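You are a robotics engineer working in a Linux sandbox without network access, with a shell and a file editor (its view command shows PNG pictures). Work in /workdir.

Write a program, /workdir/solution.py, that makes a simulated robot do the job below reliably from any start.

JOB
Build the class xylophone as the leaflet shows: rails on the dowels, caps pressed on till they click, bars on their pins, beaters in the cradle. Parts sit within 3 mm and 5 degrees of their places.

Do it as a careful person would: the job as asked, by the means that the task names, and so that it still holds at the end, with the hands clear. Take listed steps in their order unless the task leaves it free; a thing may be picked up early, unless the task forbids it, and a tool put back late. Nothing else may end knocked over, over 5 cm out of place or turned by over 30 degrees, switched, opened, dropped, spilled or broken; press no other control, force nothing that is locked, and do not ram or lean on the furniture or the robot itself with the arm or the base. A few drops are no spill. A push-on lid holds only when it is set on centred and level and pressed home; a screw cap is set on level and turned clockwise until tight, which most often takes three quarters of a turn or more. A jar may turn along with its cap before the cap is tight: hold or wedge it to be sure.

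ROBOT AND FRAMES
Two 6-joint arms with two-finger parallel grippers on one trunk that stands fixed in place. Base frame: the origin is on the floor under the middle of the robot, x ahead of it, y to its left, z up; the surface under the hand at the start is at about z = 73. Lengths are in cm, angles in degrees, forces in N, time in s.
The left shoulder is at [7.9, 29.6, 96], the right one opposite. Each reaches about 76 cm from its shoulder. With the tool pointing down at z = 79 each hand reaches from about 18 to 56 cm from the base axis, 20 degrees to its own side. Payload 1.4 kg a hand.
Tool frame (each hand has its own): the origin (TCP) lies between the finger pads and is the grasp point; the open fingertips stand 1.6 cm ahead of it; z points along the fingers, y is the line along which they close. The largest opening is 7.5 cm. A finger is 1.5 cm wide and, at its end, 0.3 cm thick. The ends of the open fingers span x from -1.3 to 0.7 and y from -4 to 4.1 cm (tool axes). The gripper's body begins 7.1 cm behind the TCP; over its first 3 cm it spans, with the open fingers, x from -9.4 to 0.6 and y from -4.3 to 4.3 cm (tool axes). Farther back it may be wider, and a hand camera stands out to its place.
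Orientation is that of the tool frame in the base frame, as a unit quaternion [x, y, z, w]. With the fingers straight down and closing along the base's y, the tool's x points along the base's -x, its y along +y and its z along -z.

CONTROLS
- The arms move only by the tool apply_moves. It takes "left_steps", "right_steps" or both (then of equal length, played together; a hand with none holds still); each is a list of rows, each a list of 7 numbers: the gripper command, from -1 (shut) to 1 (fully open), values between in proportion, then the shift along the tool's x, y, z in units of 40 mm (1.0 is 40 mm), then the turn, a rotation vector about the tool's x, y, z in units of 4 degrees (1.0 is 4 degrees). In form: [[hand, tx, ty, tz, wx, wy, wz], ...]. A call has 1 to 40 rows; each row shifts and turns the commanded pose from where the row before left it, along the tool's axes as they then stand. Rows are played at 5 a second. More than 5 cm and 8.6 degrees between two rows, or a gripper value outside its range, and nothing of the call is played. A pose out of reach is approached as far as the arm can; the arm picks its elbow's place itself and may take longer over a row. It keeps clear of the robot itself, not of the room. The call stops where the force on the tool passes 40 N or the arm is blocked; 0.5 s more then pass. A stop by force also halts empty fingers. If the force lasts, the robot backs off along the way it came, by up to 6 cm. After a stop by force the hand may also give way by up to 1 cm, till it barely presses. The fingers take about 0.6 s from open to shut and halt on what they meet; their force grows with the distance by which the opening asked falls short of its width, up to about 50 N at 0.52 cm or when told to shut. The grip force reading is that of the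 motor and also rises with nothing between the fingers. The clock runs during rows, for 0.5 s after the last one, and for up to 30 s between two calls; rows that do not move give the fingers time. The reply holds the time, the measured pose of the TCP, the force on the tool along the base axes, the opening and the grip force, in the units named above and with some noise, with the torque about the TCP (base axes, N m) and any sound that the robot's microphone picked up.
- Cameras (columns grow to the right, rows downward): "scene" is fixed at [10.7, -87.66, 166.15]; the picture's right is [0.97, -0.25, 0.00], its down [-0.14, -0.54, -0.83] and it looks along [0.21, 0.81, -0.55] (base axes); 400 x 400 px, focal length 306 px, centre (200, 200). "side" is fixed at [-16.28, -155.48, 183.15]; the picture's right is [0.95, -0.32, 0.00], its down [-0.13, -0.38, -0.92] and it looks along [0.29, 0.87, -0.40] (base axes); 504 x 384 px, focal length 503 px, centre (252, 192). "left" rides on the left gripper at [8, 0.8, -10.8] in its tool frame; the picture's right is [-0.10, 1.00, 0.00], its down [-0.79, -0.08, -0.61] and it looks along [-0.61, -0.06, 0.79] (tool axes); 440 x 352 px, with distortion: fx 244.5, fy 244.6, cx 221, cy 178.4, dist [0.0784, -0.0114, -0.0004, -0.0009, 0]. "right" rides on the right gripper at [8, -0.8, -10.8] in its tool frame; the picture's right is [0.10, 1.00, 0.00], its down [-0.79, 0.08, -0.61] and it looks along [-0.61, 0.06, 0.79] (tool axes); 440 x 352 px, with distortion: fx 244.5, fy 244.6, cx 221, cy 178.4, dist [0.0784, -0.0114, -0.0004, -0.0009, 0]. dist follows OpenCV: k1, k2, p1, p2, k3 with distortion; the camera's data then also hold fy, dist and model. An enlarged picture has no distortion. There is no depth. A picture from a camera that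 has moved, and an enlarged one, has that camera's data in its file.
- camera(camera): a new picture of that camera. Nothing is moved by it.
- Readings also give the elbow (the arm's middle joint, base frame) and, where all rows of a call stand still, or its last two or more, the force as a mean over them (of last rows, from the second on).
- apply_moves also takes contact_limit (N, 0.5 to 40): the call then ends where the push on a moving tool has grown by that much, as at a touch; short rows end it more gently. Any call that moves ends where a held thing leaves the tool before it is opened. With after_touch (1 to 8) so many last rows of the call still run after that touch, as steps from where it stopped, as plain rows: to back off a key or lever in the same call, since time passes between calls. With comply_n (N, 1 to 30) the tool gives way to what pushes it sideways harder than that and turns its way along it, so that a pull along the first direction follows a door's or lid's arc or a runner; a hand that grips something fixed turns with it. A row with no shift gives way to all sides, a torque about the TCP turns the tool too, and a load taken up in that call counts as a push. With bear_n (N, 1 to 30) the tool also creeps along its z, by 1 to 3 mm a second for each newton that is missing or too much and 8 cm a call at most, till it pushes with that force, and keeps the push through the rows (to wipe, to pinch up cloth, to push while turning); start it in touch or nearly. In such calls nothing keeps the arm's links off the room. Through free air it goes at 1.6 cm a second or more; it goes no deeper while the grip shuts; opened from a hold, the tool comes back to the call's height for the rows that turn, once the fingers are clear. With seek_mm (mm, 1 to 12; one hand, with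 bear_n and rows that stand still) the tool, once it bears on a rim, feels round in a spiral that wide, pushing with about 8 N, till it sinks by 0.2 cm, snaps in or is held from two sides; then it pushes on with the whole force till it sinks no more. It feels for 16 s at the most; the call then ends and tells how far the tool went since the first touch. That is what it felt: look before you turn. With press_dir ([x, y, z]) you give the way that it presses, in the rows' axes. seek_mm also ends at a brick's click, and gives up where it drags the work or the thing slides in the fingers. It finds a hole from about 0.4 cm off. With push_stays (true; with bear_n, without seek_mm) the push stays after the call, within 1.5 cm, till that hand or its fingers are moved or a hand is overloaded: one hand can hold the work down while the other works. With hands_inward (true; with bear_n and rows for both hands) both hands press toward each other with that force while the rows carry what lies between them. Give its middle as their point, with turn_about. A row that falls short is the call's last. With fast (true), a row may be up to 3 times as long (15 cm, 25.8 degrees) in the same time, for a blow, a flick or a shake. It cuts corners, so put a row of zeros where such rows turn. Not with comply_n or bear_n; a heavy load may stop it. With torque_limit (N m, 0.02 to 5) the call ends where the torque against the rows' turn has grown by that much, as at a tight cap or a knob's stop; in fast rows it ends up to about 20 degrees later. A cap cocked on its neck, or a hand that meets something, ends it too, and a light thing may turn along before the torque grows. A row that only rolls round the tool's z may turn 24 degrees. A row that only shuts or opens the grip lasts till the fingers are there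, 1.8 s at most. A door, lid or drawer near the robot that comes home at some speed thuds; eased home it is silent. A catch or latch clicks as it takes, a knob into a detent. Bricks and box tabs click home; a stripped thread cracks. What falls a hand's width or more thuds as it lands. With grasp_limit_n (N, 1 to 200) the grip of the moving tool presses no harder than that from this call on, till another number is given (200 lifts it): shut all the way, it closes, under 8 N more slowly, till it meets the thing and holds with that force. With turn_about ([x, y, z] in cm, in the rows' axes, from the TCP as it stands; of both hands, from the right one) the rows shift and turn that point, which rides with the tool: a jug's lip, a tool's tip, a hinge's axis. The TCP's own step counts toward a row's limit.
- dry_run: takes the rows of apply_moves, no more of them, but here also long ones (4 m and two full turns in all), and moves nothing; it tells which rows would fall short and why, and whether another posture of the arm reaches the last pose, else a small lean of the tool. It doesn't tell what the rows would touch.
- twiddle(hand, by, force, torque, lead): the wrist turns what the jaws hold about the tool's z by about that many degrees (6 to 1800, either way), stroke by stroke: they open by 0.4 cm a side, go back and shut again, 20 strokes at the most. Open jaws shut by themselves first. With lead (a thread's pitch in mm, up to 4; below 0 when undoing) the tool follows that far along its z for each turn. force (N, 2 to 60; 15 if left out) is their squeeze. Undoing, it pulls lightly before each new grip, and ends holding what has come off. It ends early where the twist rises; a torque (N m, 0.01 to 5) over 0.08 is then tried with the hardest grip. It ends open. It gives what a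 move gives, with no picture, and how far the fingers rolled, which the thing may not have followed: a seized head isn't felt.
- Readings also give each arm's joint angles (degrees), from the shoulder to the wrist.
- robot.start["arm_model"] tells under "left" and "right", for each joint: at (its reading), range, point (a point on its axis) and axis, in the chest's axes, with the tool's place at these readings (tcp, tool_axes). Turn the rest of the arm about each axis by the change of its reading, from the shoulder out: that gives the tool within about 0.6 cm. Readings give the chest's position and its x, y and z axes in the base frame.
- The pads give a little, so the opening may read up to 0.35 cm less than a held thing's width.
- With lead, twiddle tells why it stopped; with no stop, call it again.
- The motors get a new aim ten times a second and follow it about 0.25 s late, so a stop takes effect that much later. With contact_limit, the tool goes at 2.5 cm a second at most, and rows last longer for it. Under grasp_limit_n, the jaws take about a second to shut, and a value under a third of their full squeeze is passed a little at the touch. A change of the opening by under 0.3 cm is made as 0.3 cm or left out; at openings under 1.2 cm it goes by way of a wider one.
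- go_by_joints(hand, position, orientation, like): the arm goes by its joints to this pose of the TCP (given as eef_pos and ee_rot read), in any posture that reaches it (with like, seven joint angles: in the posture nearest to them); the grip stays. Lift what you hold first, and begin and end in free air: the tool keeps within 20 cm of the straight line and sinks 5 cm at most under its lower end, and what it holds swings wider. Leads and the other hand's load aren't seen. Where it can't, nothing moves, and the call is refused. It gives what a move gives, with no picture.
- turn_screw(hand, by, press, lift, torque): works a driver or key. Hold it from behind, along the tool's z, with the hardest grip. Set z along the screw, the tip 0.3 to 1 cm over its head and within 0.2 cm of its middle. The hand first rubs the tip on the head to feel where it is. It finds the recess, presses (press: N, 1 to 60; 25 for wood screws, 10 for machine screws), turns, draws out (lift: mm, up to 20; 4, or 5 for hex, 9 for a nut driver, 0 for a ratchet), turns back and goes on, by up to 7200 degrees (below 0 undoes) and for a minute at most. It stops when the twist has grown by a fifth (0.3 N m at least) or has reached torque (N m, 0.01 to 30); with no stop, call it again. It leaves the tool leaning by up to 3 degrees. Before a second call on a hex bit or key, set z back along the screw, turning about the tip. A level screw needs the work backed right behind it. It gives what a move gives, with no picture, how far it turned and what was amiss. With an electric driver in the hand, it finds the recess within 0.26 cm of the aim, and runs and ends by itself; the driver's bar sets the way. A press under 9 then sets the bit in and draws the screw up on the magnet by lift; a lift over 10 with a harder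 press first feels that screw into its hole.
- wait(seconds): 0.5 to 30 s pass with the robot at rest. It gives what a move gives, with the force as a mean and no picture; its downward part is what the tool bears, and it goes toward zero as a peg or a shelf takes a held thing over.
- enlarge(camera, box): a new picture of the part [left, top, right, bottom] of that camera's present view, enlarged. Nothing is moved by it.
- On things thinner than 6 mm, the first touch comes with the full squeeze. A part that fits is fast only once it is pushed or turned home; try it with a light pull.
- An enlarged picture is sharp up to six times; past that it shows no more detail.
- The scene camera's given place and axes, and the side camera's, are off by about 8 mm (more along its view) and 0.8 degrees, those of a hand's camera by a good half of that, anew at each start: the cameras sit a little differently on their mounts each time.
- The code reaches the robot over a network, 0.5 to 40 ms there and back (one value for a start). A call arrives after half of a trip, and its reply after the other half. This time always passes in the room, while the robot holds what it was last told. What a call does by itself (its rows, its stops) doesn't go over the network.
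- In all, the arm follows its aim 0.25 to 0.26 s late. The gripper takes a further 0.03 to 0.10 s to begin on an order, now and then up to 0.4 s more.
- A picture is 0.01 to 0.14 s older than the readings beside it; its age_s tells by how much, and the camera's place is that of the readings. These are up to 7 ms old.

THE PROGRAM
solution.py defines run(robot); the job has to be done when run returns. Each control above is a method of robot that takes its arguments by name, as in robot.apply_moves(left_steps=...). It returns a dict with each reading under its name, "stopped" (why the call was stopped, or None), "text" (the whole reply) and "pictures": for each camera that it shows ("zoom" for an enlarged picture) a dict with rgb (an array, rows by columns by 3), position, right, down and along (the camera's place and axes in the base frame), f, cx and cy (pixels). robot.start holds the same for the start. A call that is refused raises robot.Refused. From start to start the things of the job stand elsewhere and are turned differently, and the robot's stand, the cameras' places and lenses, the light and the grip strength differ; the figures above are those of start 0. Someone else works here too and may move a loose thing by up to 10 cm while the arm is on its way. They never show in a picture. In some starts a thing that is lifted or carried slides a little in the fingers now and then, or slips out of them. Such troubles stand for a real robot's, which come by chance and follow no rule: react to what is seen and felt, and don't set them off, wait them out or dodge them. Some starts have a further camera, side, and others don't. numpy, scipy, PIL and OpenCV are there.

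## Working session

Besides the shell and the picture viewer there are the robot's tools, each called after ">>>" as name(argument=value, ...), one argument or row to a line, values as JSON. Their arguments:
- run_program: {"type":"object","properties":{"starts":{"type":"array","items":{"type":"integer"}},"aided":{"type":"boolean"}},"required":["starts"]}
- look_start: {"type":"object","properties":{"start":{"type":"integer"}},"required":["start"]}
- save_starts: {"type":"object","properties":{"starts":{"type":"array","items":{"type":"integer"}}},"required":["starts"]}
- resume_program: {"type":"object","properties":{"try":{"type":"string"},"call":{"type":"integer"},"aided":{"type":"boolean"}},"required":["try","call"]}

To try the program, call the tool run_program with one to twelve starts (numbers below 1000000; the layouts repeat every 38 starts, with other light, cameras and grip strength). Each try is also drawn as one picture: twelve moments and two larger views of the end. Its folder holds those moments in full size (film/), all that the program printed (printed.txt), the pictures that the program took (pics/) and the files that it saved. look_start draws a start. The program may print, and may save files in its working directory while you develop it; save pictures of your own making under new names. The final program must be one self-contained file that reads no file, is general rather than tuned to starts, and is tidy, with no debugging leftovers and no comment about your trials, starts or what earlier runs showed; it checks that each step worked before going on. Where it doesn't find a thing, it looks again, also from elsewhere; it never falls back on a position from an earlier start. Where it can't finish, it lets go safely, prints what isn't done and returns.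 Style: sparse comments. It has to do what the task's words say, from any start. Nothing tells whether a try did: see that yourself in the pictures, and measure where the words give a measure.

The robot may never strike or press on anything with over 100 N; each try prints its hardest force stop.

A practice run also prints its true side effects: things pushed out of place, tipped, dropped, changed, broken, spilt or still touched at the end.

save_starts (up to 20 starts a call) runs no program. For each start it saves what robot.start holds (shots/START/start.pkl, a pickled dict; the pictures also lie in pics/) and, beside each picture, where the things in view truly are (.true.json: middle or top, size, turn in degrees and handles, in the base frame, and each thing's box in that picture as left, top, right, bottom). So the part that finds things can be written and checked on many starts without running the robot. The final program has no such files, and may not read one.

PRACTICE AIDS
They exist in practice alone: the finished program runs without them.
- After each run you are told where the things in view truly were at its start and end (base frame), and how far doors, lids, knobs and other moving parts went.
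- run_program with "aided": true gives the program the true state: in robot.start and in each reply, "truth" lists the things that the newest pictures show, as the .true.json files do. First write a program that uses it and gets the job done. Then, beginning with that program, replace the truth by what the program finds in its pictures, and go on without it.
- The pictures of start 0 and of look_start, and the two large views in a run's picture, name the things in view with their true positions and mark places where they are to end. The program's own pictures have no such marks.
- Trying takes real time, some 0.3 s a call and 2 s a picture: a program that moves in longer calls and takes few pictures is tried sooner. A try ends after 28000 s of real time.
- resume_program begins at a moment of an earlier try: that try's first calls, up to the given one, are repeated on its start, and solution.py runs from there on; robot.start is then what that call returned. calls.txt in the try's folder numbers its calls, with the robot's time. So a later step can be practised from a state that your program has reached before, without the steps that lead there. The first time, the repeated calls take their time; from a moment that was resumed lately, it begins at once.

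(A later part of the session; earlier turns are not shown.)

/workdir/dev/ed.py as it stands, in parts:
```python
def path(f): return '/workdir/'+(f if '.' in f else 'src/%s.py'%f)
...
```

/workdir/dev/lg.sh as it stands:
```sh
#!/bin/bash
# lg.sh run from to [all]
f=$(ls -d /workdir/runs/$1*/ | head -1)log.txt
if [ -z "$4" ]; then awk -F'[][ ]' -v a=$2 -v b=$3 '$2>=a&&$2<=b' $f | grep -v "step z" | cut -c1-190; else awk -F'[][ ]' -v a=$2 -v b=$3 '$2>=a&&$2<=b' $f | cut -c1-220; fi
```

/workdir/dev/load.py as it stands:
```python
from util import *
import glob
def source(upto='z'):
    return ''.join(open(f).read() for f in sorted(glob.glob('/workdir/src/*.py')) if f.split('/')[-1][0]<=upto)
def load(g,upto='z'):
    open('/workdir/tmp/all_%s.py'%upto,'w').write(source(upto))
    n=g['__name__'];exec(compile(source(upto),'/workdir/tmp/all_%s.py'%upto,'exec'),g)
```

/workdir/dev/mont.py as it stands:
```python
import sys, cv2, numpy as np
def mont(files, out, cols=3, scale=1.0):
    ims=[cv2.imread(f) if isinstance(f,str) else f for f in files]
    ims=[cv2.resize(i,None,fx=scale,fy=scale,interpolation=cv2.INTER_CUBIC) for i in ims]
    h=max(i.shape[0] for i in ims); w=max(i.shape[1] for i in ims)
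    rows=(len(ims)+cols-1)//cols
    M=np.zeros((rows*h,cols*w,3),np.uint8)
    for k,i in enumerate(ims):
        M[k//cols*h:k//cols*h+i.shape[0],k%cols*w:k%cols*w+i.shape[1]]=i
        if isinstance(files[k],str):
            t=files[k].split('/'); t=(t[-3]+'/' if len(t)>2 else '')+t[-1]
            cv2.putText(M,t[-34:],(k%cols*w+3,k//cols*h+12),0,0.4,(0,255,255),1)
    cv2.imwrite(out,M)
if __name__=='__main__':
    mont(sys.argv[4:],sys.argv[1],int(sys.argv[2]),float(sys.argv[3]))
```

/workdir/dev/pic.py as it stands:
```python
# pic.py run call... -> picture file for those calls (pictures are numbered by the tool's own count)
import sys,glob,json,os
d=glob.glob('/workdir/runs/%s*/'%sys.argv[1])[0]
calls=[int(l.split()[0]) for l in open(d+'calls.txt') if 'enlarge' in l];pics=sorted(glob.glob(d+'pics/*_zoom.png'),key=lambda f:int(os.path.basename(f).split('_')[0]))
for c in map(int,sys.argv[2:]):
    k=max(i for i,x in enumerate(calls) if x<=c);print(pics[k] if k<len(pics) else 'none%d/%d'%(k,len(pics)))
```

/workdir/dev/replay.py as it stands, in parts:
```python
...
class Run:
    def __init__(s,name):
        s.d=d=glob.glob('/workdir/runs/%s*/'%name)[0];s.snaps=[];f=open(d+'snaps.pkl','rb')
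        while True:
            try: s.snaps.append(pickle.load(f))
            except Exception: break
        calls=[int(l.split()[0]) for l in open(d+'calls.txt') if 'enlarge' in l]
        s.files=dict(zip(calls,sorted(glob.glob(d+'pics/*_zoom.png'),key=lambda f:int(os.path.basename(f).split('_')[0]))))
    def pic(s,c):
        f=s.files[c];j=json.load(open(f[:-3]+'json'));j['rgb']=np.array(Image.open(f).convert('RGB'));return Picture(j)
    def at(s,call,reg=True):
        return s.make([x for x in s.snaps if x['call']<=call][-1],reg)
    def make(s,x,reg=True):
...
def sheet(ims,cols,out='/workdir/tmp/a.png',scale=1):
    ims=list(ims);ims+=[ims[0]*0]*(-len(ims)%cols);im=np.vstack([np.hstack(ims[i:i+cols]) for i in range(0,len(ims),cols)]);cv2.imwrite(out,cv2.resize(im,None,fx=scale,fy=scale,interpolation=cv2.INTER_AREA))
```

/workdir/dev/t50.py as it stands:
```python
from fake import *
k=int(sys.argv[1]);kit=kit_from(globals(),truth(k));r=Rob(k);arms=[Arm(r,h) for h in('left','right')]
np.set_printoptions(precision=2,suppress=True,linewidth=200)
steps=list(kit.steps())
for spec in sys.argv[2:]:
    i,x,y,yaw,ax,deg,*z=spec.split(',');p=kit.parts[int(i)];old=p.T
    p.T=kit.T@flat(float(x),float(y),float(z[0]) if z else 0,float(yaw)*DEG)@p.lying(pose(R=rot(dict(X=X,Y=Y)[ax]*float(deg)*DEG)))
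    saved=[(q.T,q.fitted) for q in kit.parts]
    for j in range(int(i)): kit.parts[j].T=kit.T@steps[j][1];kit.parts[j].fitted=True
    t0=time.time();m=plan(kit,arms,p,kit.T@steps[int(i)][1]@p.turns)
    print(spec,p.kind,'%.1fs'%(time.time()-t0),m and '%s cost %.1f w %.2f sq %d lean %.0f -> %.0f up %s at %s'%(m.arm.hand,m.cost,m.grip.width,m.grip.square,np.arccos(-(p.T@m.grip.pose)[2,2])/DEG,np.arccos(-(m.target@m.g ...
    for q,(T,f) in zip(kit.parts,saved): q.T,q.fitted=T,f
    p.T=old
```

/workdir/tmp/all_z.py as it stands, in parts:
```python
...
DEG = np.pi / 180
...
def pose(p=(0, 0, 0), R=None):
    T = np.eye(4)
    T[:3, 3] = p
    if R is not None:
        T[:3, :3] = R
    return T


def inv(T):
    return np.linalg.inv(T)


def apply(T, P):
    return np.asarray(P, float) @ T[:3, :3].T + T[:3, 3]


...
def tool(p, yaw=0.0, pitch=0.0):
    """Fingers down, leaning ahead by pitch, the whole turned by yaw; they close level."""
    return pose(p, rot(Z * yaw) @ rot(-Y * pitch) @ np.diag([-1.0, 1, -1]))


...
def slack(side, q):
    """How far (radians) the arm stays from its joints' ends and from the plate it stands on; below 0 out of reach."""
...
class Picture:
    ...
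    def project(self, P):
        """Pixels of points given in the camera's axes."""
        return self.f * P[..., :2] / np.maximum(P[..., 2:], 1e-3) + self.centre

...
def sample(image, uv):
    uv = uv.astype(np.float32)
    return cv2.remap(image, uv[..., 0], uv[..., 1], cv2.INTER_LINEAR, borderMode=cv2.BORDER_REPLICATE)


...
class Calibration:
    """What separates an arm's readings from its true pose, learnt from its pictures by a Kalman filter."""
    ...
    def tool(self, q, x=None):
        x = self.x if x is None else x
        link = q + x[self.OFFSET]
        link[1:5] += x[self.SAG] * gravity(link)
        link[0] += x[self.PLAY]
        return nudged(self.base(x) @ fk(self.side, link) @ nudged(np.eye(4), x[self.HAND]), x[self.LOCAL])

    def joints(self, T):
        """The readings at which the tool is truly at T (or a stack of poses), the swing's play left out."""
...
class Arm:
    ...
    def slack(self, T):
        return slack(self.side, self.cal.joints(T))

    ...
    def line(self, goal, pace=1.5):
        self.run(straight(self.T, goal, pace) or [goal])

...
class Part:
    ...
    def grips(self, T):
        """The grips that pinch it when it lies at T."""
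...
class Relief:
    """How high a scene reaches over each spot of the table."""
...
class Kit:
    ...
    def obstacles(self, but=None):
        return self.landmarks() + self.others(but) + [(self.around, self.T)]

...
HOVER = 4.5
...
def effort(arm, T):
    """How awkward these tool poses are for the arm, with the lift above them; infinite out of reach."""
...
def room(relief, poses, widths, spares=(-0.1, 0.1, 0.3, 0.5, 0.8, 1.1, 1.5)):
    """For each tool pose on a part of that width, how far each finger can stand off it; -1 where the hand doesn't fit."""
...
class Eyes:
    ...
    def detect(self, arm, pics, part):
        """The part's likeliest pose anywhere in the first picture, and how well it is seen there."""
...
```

```bash
cd /workdir/dev; python3 t50.py 27 5,16.8,25,30.8,Y,90,-1.2 5,16.8,25,10,Y,90,-1.2 5,16.8,25,50,Y,90,-1.2; cat > t52.py <<'E'
from replay import *
r=Run('028_start255');e,a,pics=r.at(354);kit=e.kit
p=[p for p in kit.parts if p.kind=='cap' and not p.fitted][0]
T,s=e.detect(a,pics,p);print(s,T[:3,3],T[2,:3],a.hand);p.T=T
relief=Relief(kit.obstacles(p))
g=p.grips(T);print(len(g.cost))
ef=effort(a,T@g.pose);fr=room(relief,T@g.pose,g.width)
q=a.cal.joints(T@g.pose);sl=slack(a.side,q);q2=a.cal.joints(pose(Z*HOVER)@T@g.pose);sl2=slack(a.side,q2)
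for k in np.argsort(-np.minimum(sl,sl2))[:12]:
    P=T@g.pose[k];print('w %.2f sq %d cost %.1f eff %.1f room %s slack %.1f %.1f'%(g.width[k],g.square[k],g.cost[k],ef[k],fr[k],sl[k]/DEG,sl2[k]/DEG),P[:3,3],P[:3,2],q[k]/DEG)
print(np.isfinite(ef).sum(),(np.isfinite(ef)&(fr.min(1)>-1)).sum())
print(a.cal.x[:6]/DEG,a.cal.x[10:16])
E
python3 t52.py; grep -n "cap" ../tmp/src_v1/*.py | head -40
```

```text
5,16.8,25,30.8,Y,90,-1.2 cap 8.8s None
5,16.8,25,10,Y,90,-1.2 cap 8.4s None
5,16.8,25,50,Y,90,-1.2 cap 8.8s None
1.112962962962963 [69.35 18.47 73.79] [1. 0. 0.] left
420
w 1.56 sq 1 cost 2.0 eff inf room [-1. -1.] slack 39.7 39.7 [67.29 17.63 74.94] [ 0.75  0.24 -0.62] [-15.53  67.61 -24.26  -1.4  -26.78 -40.52]
w 1.56 sq 1 cost 2.0 eff inf room [-1. -1.] slack 39.1 39.3 [67.36 17.51 74.45] [ 0.75  0.24 -0.62] [-15.63  68.49 -24.88  -1.63 -26.85 -40.6 ]
w 1.56 sq 1 cost 0.5 eff inf room [-1. -1.] slack 38.0 38.1 [67.67 17.77 74.69] [ 0.75  0.24 -0.62] [-15.28  68.73 -25.99  -0.89 -26.59 -40.33]
w 1.56 sq 1 cost 2.0 eff 5.2 room [-1. -1.] slack 33.9 33.2 [67.35 17.68 75.  ] [ 0.7   0.2  -0.68] [-14.36  68.94 -30.1    6.82 -22.62 -41.23]
w 1.56 sq 1 cost 2.0 eff inf room [-1. -1.] slack 33.3 32.9 [67.41 17.57 74.52] [ 0.7   0.2  -0.68] [-14.46  69.81 -30.71   6.59 -22.69 -41.31]
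w 1.56 sq 1 cost 0.5 eff inf room [-1. -1.] slack 32.0 31.4 [67.72 17.82 74.76] [ 0.7   0.2  -0.68] [-14.12  70.17 -32.03   7.45 -22.46 -41.04]
w 1.56 sq 1 cost 2.0 eff 2.5 room [-1. -1.] slack 26.3 24.8 [67.41 17.73 75.05] [ 0.66  0.15 -0.74] [-13.2   71.38 -37.69  15.6  -18.49 -41.6 ]
w 1.56 sq 1 cost 2.0 eff 4.6 room [-1. -1.] slack 25.7 24.5 [67.47 17.62 74.57] [ 0.66  0.15 -0.74] [-13.3   72.25 -38.32  15.39 -18.55 -41.68]
w 1.56 sq 1 cost 0.5 eff 4.6 room [-1. -1.] slack 24.0 22.6 [67.79 17.88 74.81] [ 0.66  0.15 -0.74] [-12.97  72.79 -40.01  16.44 -18.34 -41.41]
w 1.56 sq 1 cost 1.5 eff inf room [-1. -1.] slack 16.1 15.5 [67.45 17.36 74.48] [ 0.66  0.39 -0.64] [-18.32  78.01 -47.86  19.94 -36.18 -34.83]
w 1.56 sq 1 cost 1.5 eff inf room [-1. -1.] slack 16.3 15.1 [67.45 17.36 74.98] [ 0.66  0.39 -0.64] [-18.32  77.38 -47.75  20.46 -36.18 -34.83]
w 1.56 sq 1 cost 2.0 eff 2.7 room [-1. -1.] slack 15.7 12.9 [67.48 17.78 75.1 ] [ 0.6   0.11 -0.79] [-12.05  75.51 -48.26  25.63 -14.41 -41.66]
7 0
[-0.21 -0.08 -0.58  1.32  1.22 -0.95] [-0.7   0.22 -0.14  0.   -0.01  0.01]
../tmp/src_v1/a_kin.py:1:"""Builds the class xylophone: rails, caps, bars, beaters. Lengths in cm, angles in radians."""
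../tmp/src_v1/b_model.py:108:def cap_shape():
../tmp/src_v1/e_kit.py:32:        elif kind == "cap":
../tmp/src_v1/e_kit.py:33:            self.shape, self.keys = cap_shape(), np.zeros((1, 3))
../tmp/src_v1/e_kit.py:59:        return self.fitted and self.kind in ("rail", "cap")
../tmp/src_v1/e_kit.py:73:        if self.kind == "cap":
../tmp/src_v1/e_kit.py:150:        self.parts = [Part(kind) for kind in ("rail",) * 2 + ("cap",) * 4 + BARS + ("beater",) * 2]
../tmp/src_v1/e_kit.py:159:            yield "cap", flat(x, y, WALL_TOP + RAIL_TOP)
../tmp/src_v1/e_kit.py:190:        if part.kind == "cap":
../tmp/src_v1/h_job.py:164:        if part.kind == "cap":
../tmp/src_v1/h_job.py:168:        if part.kind == "cap":
```

```bash
cd /workdir; grep -n -i "leaflet" tmp/src_v1/*.py | head; ls runs/028_start255/film | head -20; python3 - <<'E'
import json,glob
for k in (27,19,0,5):
    f=sorted(glob.glob(f'/workdir/shots/{k}/pics/*scene*.true.json'))[0]
    j=json.load(open(f)); L=j if isinstance(j,list) else j.get('things',j)
    print(k,[ (t['name'],{a:b for a,b in t.items() if a not in('name','box')}) for t in L if not any(s in t['name'] for s in('bar','rail','cap','beater'))])
E
cd runs/028_start255; python3 ../../dev/mont.py /workdir/tmp/a.png 3 1.3 $(python3 ../../dev/pic.py 028_start255 346 348 353) ../../shots/27/pics/*_scene.png ../../shots/27/pics/*_left.png ../../shots/27/pics/*_side.png
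```

```text
tmp/src_v1/e_kit.py:151:        leaflet = [(x + lean * z, y, z) for x, lean in ((14.5, 0.36), (40, 0)) for y in (-23, 23) for z in (-1.2, 32)]
tmp/src_v1/e_kit.py:152:        self.around = [block((-60, 60), (-90, 90), (-5, -BOARD_THICKNESS), "table"), Solid(leaflet, "paper")]
tmp/src_v1/e_kit.py:155:        """The leaflet's steps, in order: the kind of part and its place in the box's axes."""
00_0s.png
01_23s.png
02_57s.png
03_90s.png
04_117s.png
05_139s.png
06_172s.png
07_202s.png
08_272s.png
09_360s.png
10_442s.png
11_542s.png
27 []
19 []
0 []
5 []
```

View /workdir/tmp/a.png

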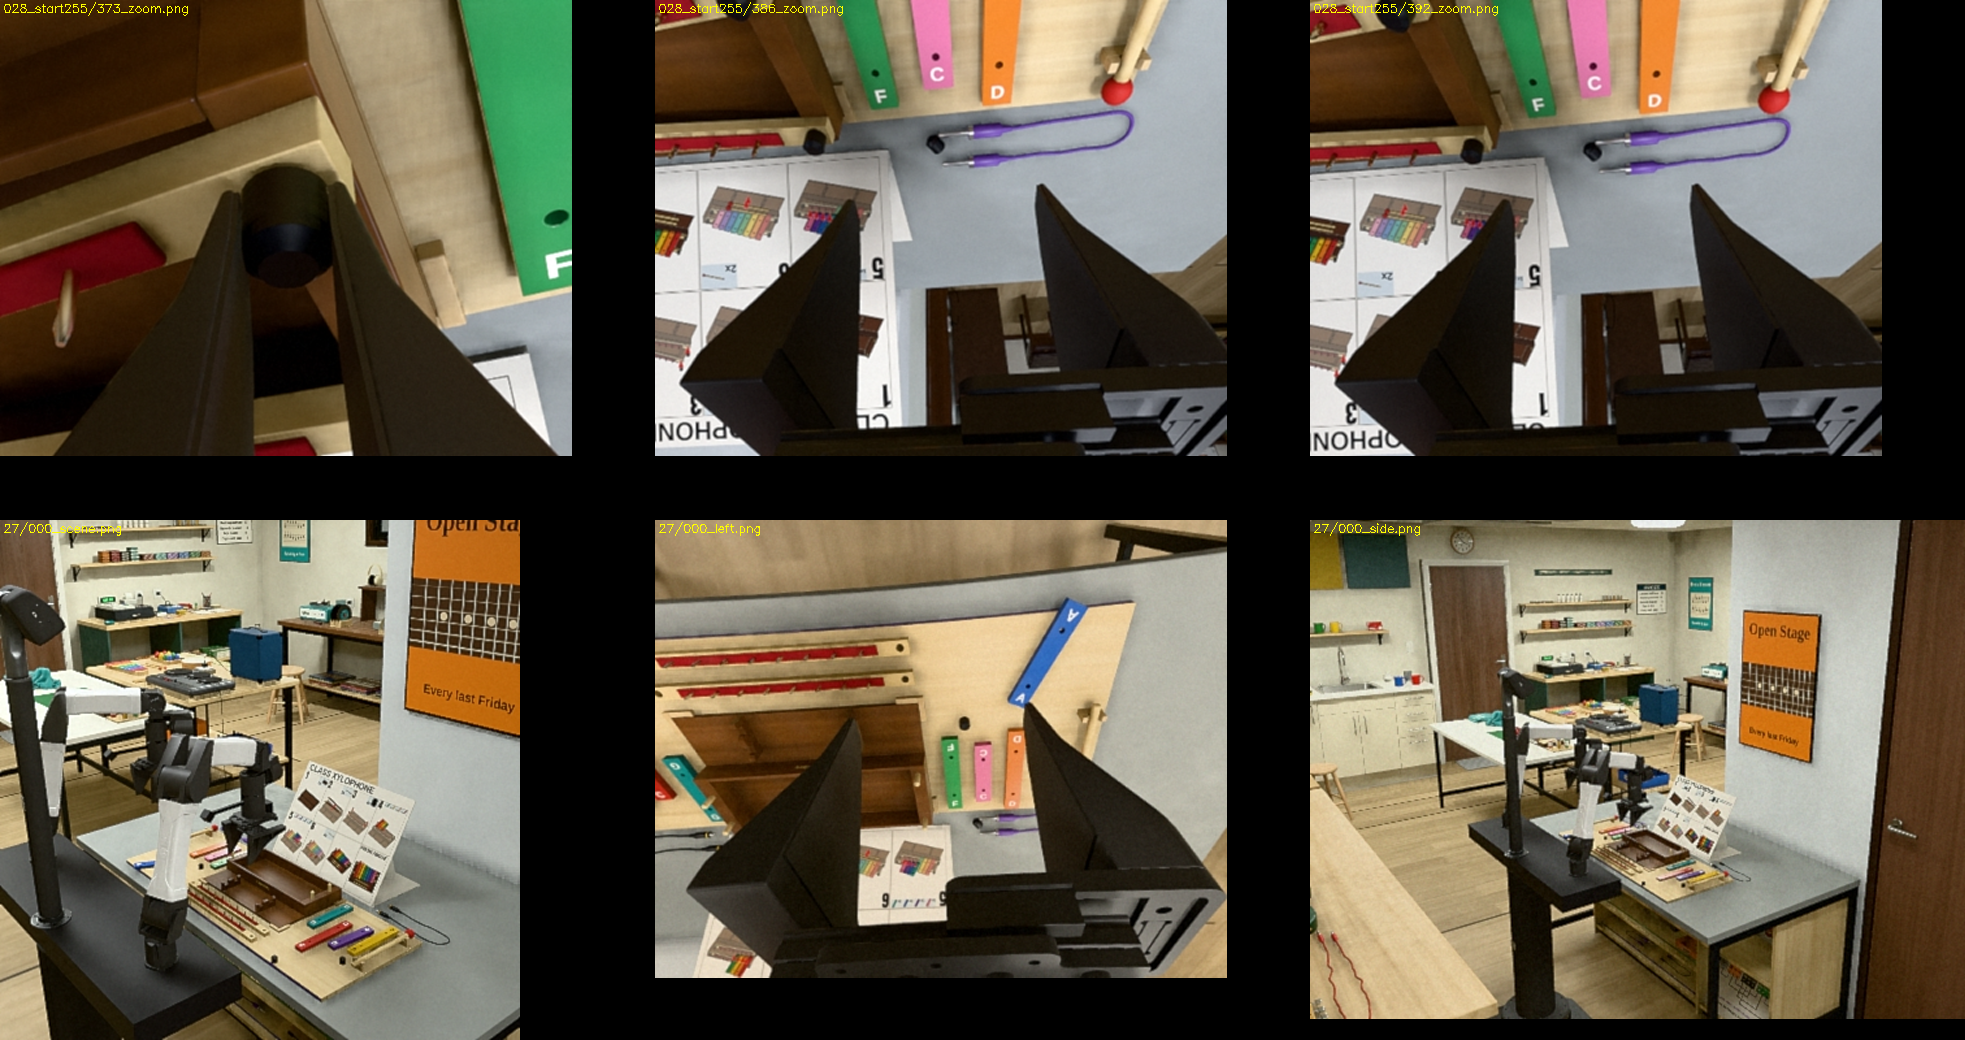

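```bash
cd /workdir/dev; cat > t53.py <<'E'
from replay import *
rows=[];seen=set()
for d in sorted(glob.glob('/workdir/runs/02[4-8]*/'))[::-1]:
    name=d.split('/')[-2];k=int(name.split('start')[1])%38
    if k in seen or not os.path.exists(d+'snaps.pkl'): continue
    try: r=Run(name)
    except Exception as ex: continue
    ims=[]
    for side in (1,-1):
        best=None
        for x in r.snaps:
            if x['kit'] is None or x['call']<25 or x.get('holds') is not None: continue
            try:
                cal=Calibration(x['side']);cal.x=x['cal'][0];C=cal.tool(x['q'])@x['eye']
            except Exception: break
            P=apply(inv(C)@x['kit'],[(15,21*side,-1.2),(18,21*side,6)]);uv=244.5*P[:,:2]/P[:,2:]+(221,178)
            sc=min(uv[:,0].min(),440-uv[:,0].max(),uv[:,1].min(),150-uv[:,1].max()) if (P[:,2]>5).all() else -1e3
            if not best or sc>best[0]: best=sc,x
        if not best: break
        e,a,pics=r.make(best[1]);pic=pics[0]
        yy,zz=np.meshgrid(np.arange(12,28,.08)*side,np.arange(8,-4,-.08))
        P=np.dstack([np.where(zz>0,14.5+.36*(zz-1.2),14.07+zz),yy,np.maximum(zz,0)-1.2])
        im=sample(pic.rgb,pic.project(apply(inv(a.T@a.eye)@e.kit.T,P)))[:,:,::-1].copy()
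        for y in (18,20,22,24): cv2.line(im,(int((y-12)/.08),60),(int((y-12)/.08),110),(0,0,255),1)
        cv2.line(im,(0,100),(30,100),(0,0,255),1);cv2.putText(im,'%d %+d'%(k,side),(2,14),0,.5,(0,0,255),1);ims.append(im)
    if len(ims)==2: rows+=ims;seen.add(k)
print(sorted(seen));sheet(rows,8)
E
python3 t53.py
```

```text
[0, 2, 3, 4, 7, 8, 9, 10, 11, 13, 14, 15, 17, 18, 19, 21, 22, 23, 24, 25, 27, 28, 29, 31, 32, 34, 37]
```

View /workdir/tmp/a.png

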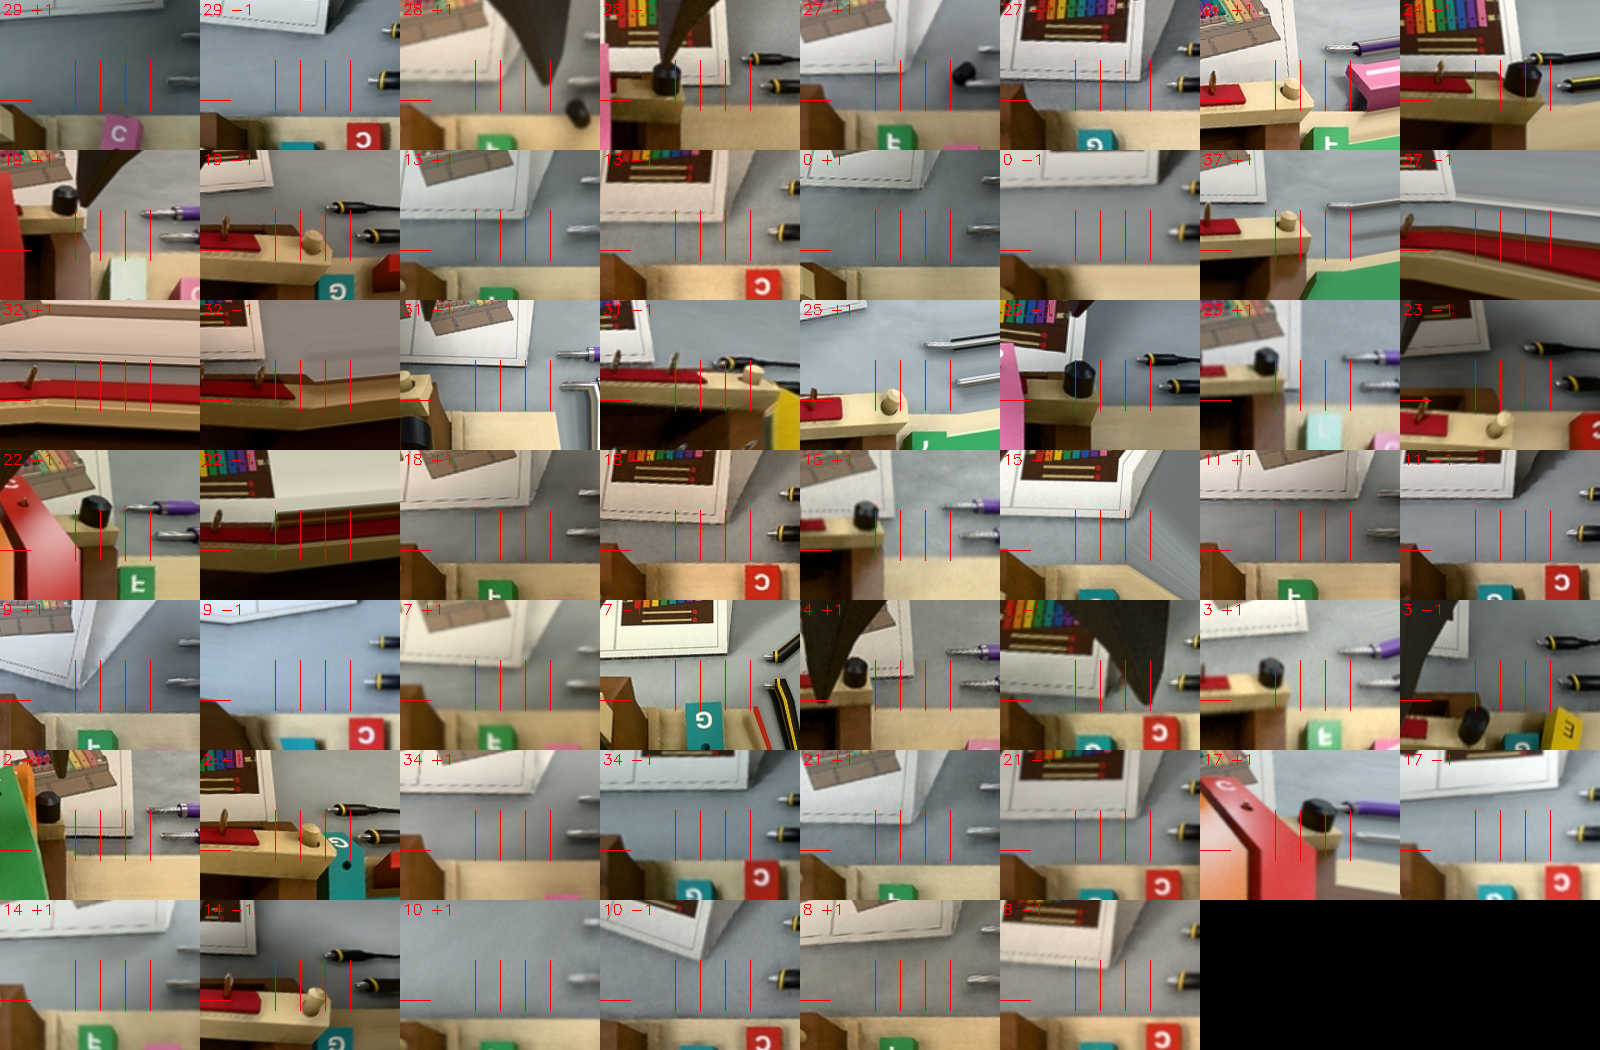

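```bash
cd /workdir/runs; cat 028_start189/printed.txt | cut -c1-700; ../dev/lg.sh 028_start189 285 392 | grep -v "fingers [0-9]\|bear"; ../dev/lg.sh 028_start189 876 892 all
```

```text
rai@55 rai@104 cap@151 cap@198 cap@243 cap@289 [311 cap isn't seen between fingers] set0 [348 cap isn't seen between fingers] set0 [384 cap isn't seen between fingers] set0 red@445 set0 ora@516 yel@558 set0 gre@628 tea@670 blu@719 pur@763 pin@804 set0 bea@876 [890 fingers don't get down around beater] bea@931 set2 | looks 6 real 1291
[286 340]    REPLY {'heard': 'snap'}
[289 345] PICK cap right at [ 43.95 -19.7   74.18] up [-0. -0.  1.] pitch 20 yaw 28 cost 0.6 open 1.6+1.5 to [ 54.2  -11.2   79.35] up [0. 0. 1.] cpu 0
[296 357]   reg r OK 0.66/169 [-0.09 -0.06 -0.03] [-0.04 -0.05  0.01] sd [0.04 0.04 0.04]
[296 357]   see lying cap 1 [1.0]  [ 0.02 -0.03 -0.02] [ 0.02 -0.03  0.  ] box [ -9.02 -24.23  -0.03] tilt 0.1 truth-est [ 0.92 -0.47  0.04] yaw -159/117.7 tilt 0
[304 363]   reg r OK 0.46/69 [-0.   -0.01 -0.  ] [-0.04 -0.07 -0.01] sd [0.04 0.05 0.04]
[304 363]   see lying cap 1 [1.0]  [-0.01 -0.02 -0.01] [0.01 0.   0.  ] box [ -9.03 -24.25  -0.05] tilt 0.1 truth-est [ 0.93 -0.45  0.05] yaw -159/117.7 tilt 0
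[306 366] PUT cap [  1.2  -15.7    5.15]
[311 372]   reg r OK 0.75/1107 [ 0.03 -0.02  0.03] [0.18 0.29 0.18] sd [0.02 0.02 0.02]
[311 372]   see held cap 0 [0.25, 0.26, 0.24] [0. 0. 0.] [0. 0. 0.] box [  1.32 -15.46   8.45] tilt 0.2
[311 372] TROUBLE the cap isn't seen between the fingers
[312 374] SET cap [  1. -21.   0.]
[317 379]   reg r OK 0.81/312 [-0.13 -0.13  0.11] [-0.29 -0.21 -0.07] sd [0.03 0.03 0.02]
[317 379]   see held cap 1 [0.89] [0.02 0.04 0.05] [ 0.05 -0.02  0.  ] box [  0.67 -21.27   4.18] tilt 0.6
[325 388] PICK cap right at [ 54.  -16.5  74.2] up [0. 0. 1.] pitch 20 yaw -15 cost 0.6 open 1.6+1.5 to [ 54.2  -11.2   79.35] up [0. 0. 1.] cpu 0
[331 396]   reg r OK 0.70/354 [-0.05 -0.01 -0.06] [-0.08  0.11  0.02] sd [0.03 0.02 0.03]
[331 396]   see lying cap 1 [1.0]  [ 0.08  0.13 -0.02] [-0.01 -0.04  0.  ] box [  1.08 -20.87  -0.02] tilt 0.0 truth-est [ 0.82 -0.43  0.02] yaw -126/150.0 tilt 0
[341 404]   reg r OK 0.76/256 [ 0.03 -0.08  0.06] [-0.11 -0.04 -0.08] sd [0.04 0.02 0.02]
[341 404]   see lying cap 1 [1.0]  [-0.02 -0.03 -0.01] [ 0.02 -0.02  0.  ] box [  1.06 -20.9   -0.03] tilt 0.1 truth-est [ 0.84 -0.4   0.03] yaw -126/150.0 tilt 0
[343 407] PUT cap [  1.2  -15.7    5.15]
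[348 412]   reg r OK 0.72/952 [ 0.03 -0.03  0.02] [0.18 0.22 0.16] sd [0.02 0.02 0.02]
[348 412]   see held cap 0 [0.49, 0.51, 0.51] [0. 0. 0.] [0. 0. 0.] box [  1.5  -15.53   8.38] tilt 0.3
[348 412] TROUBLE the cap isn't seen between the fingers
[349 413] SET cap [  1. -21.   0.]
[354 418]   reg r OK 0.71/426 [ 0.02  0.03 -0.01] [ 0.06 -0.02  0.09] sd [0.03 0.02 0.03]
[354 418]   see held cap 1 [1.0] [ 0.01  0.   -0.06] [ 0.01 -0.02  0.  ] box [  1.23 -21.06   4.63] tilt 0.8
[362 427] PICK cap right at [ 54.  -16.5  74.2] up [0. 0. 1.] pitch 20 yaw 15 cost 0.6 open 1.6+1.5 to [ 54.2  -11.2   79.35] up [0. 0. 1.] cpu 0
[368 432]   reg r OK 0.81/503 [-0.01  0.02 -0.08] [-0.04  0.03 -0.15] sd [0.03 0.02 0.03]
[368 432]   see lying cap 1 [1.0]  [-0.1   0.04 -0.02] [ 0.01 -0.03  0.  ] box [  0.9  -20.96  -0.02] tilt 0.0 truth-est [ 0.8  -0.54  0.02] yaw -127/150.0 tilt 0
[377 439]   reg r OK 0.66/192 [-0.01  0.07  0.05] [-0.02 -0.02  0.03] sd [0.03 0.02 0.02]
[377 439]   see lying cap 1 [0.98]  [-0.03 -0.   -0.02] [ 0.05 -0.    0.  ] box [  0.87 -20.97  -0.04] tilt 0.1 truth-est [ 0.83 -0.53  0.04] yaw -127/150.0 tilt 0
[379 442] PUT cap [  1.2  -15.7    5.15]
[384 446]   reg r OK 0.71/959 [0.   0.02 0.03] [0.16 0.15 0.22] sd [0.02 0.02 0.02]
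[384 446]   see held cap 0 [0.44, 0.44, 0.4] [0. 0. 0.] [0. 0. 0.] box [  1.22 -15.52   8.16] tilt 0.2
[384 446] TROUBLE the cap isn't seen between the fingers
[385 448] SET cap [  1. -21.   0.]
[390 452]   reg r OK 0.77/596 [0.03 0.   0.02] [-0.   -0.03 -0.11] sd [0.03 0.02 0.02]
[390 452]   see held cap 1 [1.0] [ 0.04  0.02 -0.01] [ 0.05 -0.08  0.  ] box [  1.24 -21.02   4.64] tilt 0.5
[876 988]   reg r OK 0.67/434 [-0.09  0.02 -0.05] [0.02 0.01 0.05] sd [0.02 0.02 0.03]
[876 988]   see lying pink 1 [0.97]  [-0.09 -0.09  0.15] [0.03 0.29 0.6 ] box [  4.15 -11.29   5.57] tilt 0.3 truth-est [ 0.95 -0.41 -0.12] yaw 90/0.6 tilt 0
[876 988] PICK beater left at [53.14 44.74 76.11] up [-0. -0.  1.] pitch 10 yaw -0 cost 0.2 open 1.1+1.5 to [47.02  4.5  76.85] up [0.   0.17 0.98] cpu 1
[878 995]   fingers 3.30 -> 3.29
[879 996]   fingers 2.60 -> 2.59
[884 1001]   reg l OK 0.64/37 [ 0.05 -0.05  0.05] [-0.02 -0.08 -0.01] sd [0.05 0.03 0.04]
[884 1001]   see lying beater 1 [0.86]  [-0.01 -0.03  0.01] [0.   0.05 0.12] box [ 0.14 40.21  1.92] tilt 0.1 truth-est [ 0.92 -0.51 -0.02] yaw 91/0.0 tilt 90
[886 1004]      step z 78.10 [-0.18 -0.06 -0.32] [-0.18  0.8   0.05] F [-7. -3.  0.] | aim [ 0.09  1.48 -0.13 -0.04  0.04  0.34] went [-0.05  0.79  0.23 -0.14 -0.03  0.05]
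[887 1005]      step z 77.97 [0.23 0.05 0.33] [ 0.1  -0.27  0.02] F [2. 1. 1.] | aim [ 0.09  0.29  1.22 -2.13  0.04  0.04] went [-0.03  0.01  0.27 -1.38  0.04  0.03]
[888 1005]      step z 77.94 [0.22 0.06 0.37] [ 0.14 -0.23  0.03] F [-2. -2.  1.] | aim [ 0.09  0.29  1.17 -1.02  0.04  0.04] went [-0.01  0.03  0.01 -0.02 -0.05 -0.01]
[889 1006]      step z 77.94 [0.21 0.06 0.38] [ 0.15 -0.2   0.03] F [-2. -1.  1.] | aim [ 0.09  0.29  1.26 -1.13  0.04  0.04] went [-0.    0.01 -0.01  0.02 -0.01 -0.  ]
[890 1007]      step z 77.95 [0.22 0.07 0.39] [ 0.11 -0.3   0.05] F [6. 1. 0.] | aim [ 0.09  0.29  1.38 -1.26  0.04  0.04] went [ 0.12 -0.05  0.08 -0.11  0.07 -0.  ]
[890 1007] TROUBLE the fingers don't get down around the beater
[891 1008]   fingers 3.09 -> 3.11
[892 1010] PICK beater left at [53.14 44.71 76.12] up [-0.  0.  1.] pitch 10 yaw 0 cost 0.3 open 1.1+1.5 to [47.02  4.5  76.85] up [0.   0.17 0.98] cpu 0
```

```bash
cd /workdir/runs/028_start189; python3 ../../dev/mont.py /workdir/tmp/a.png 2 1 $(ls v03[0-9]*held* | head -6)
```

```text
(no output)
```

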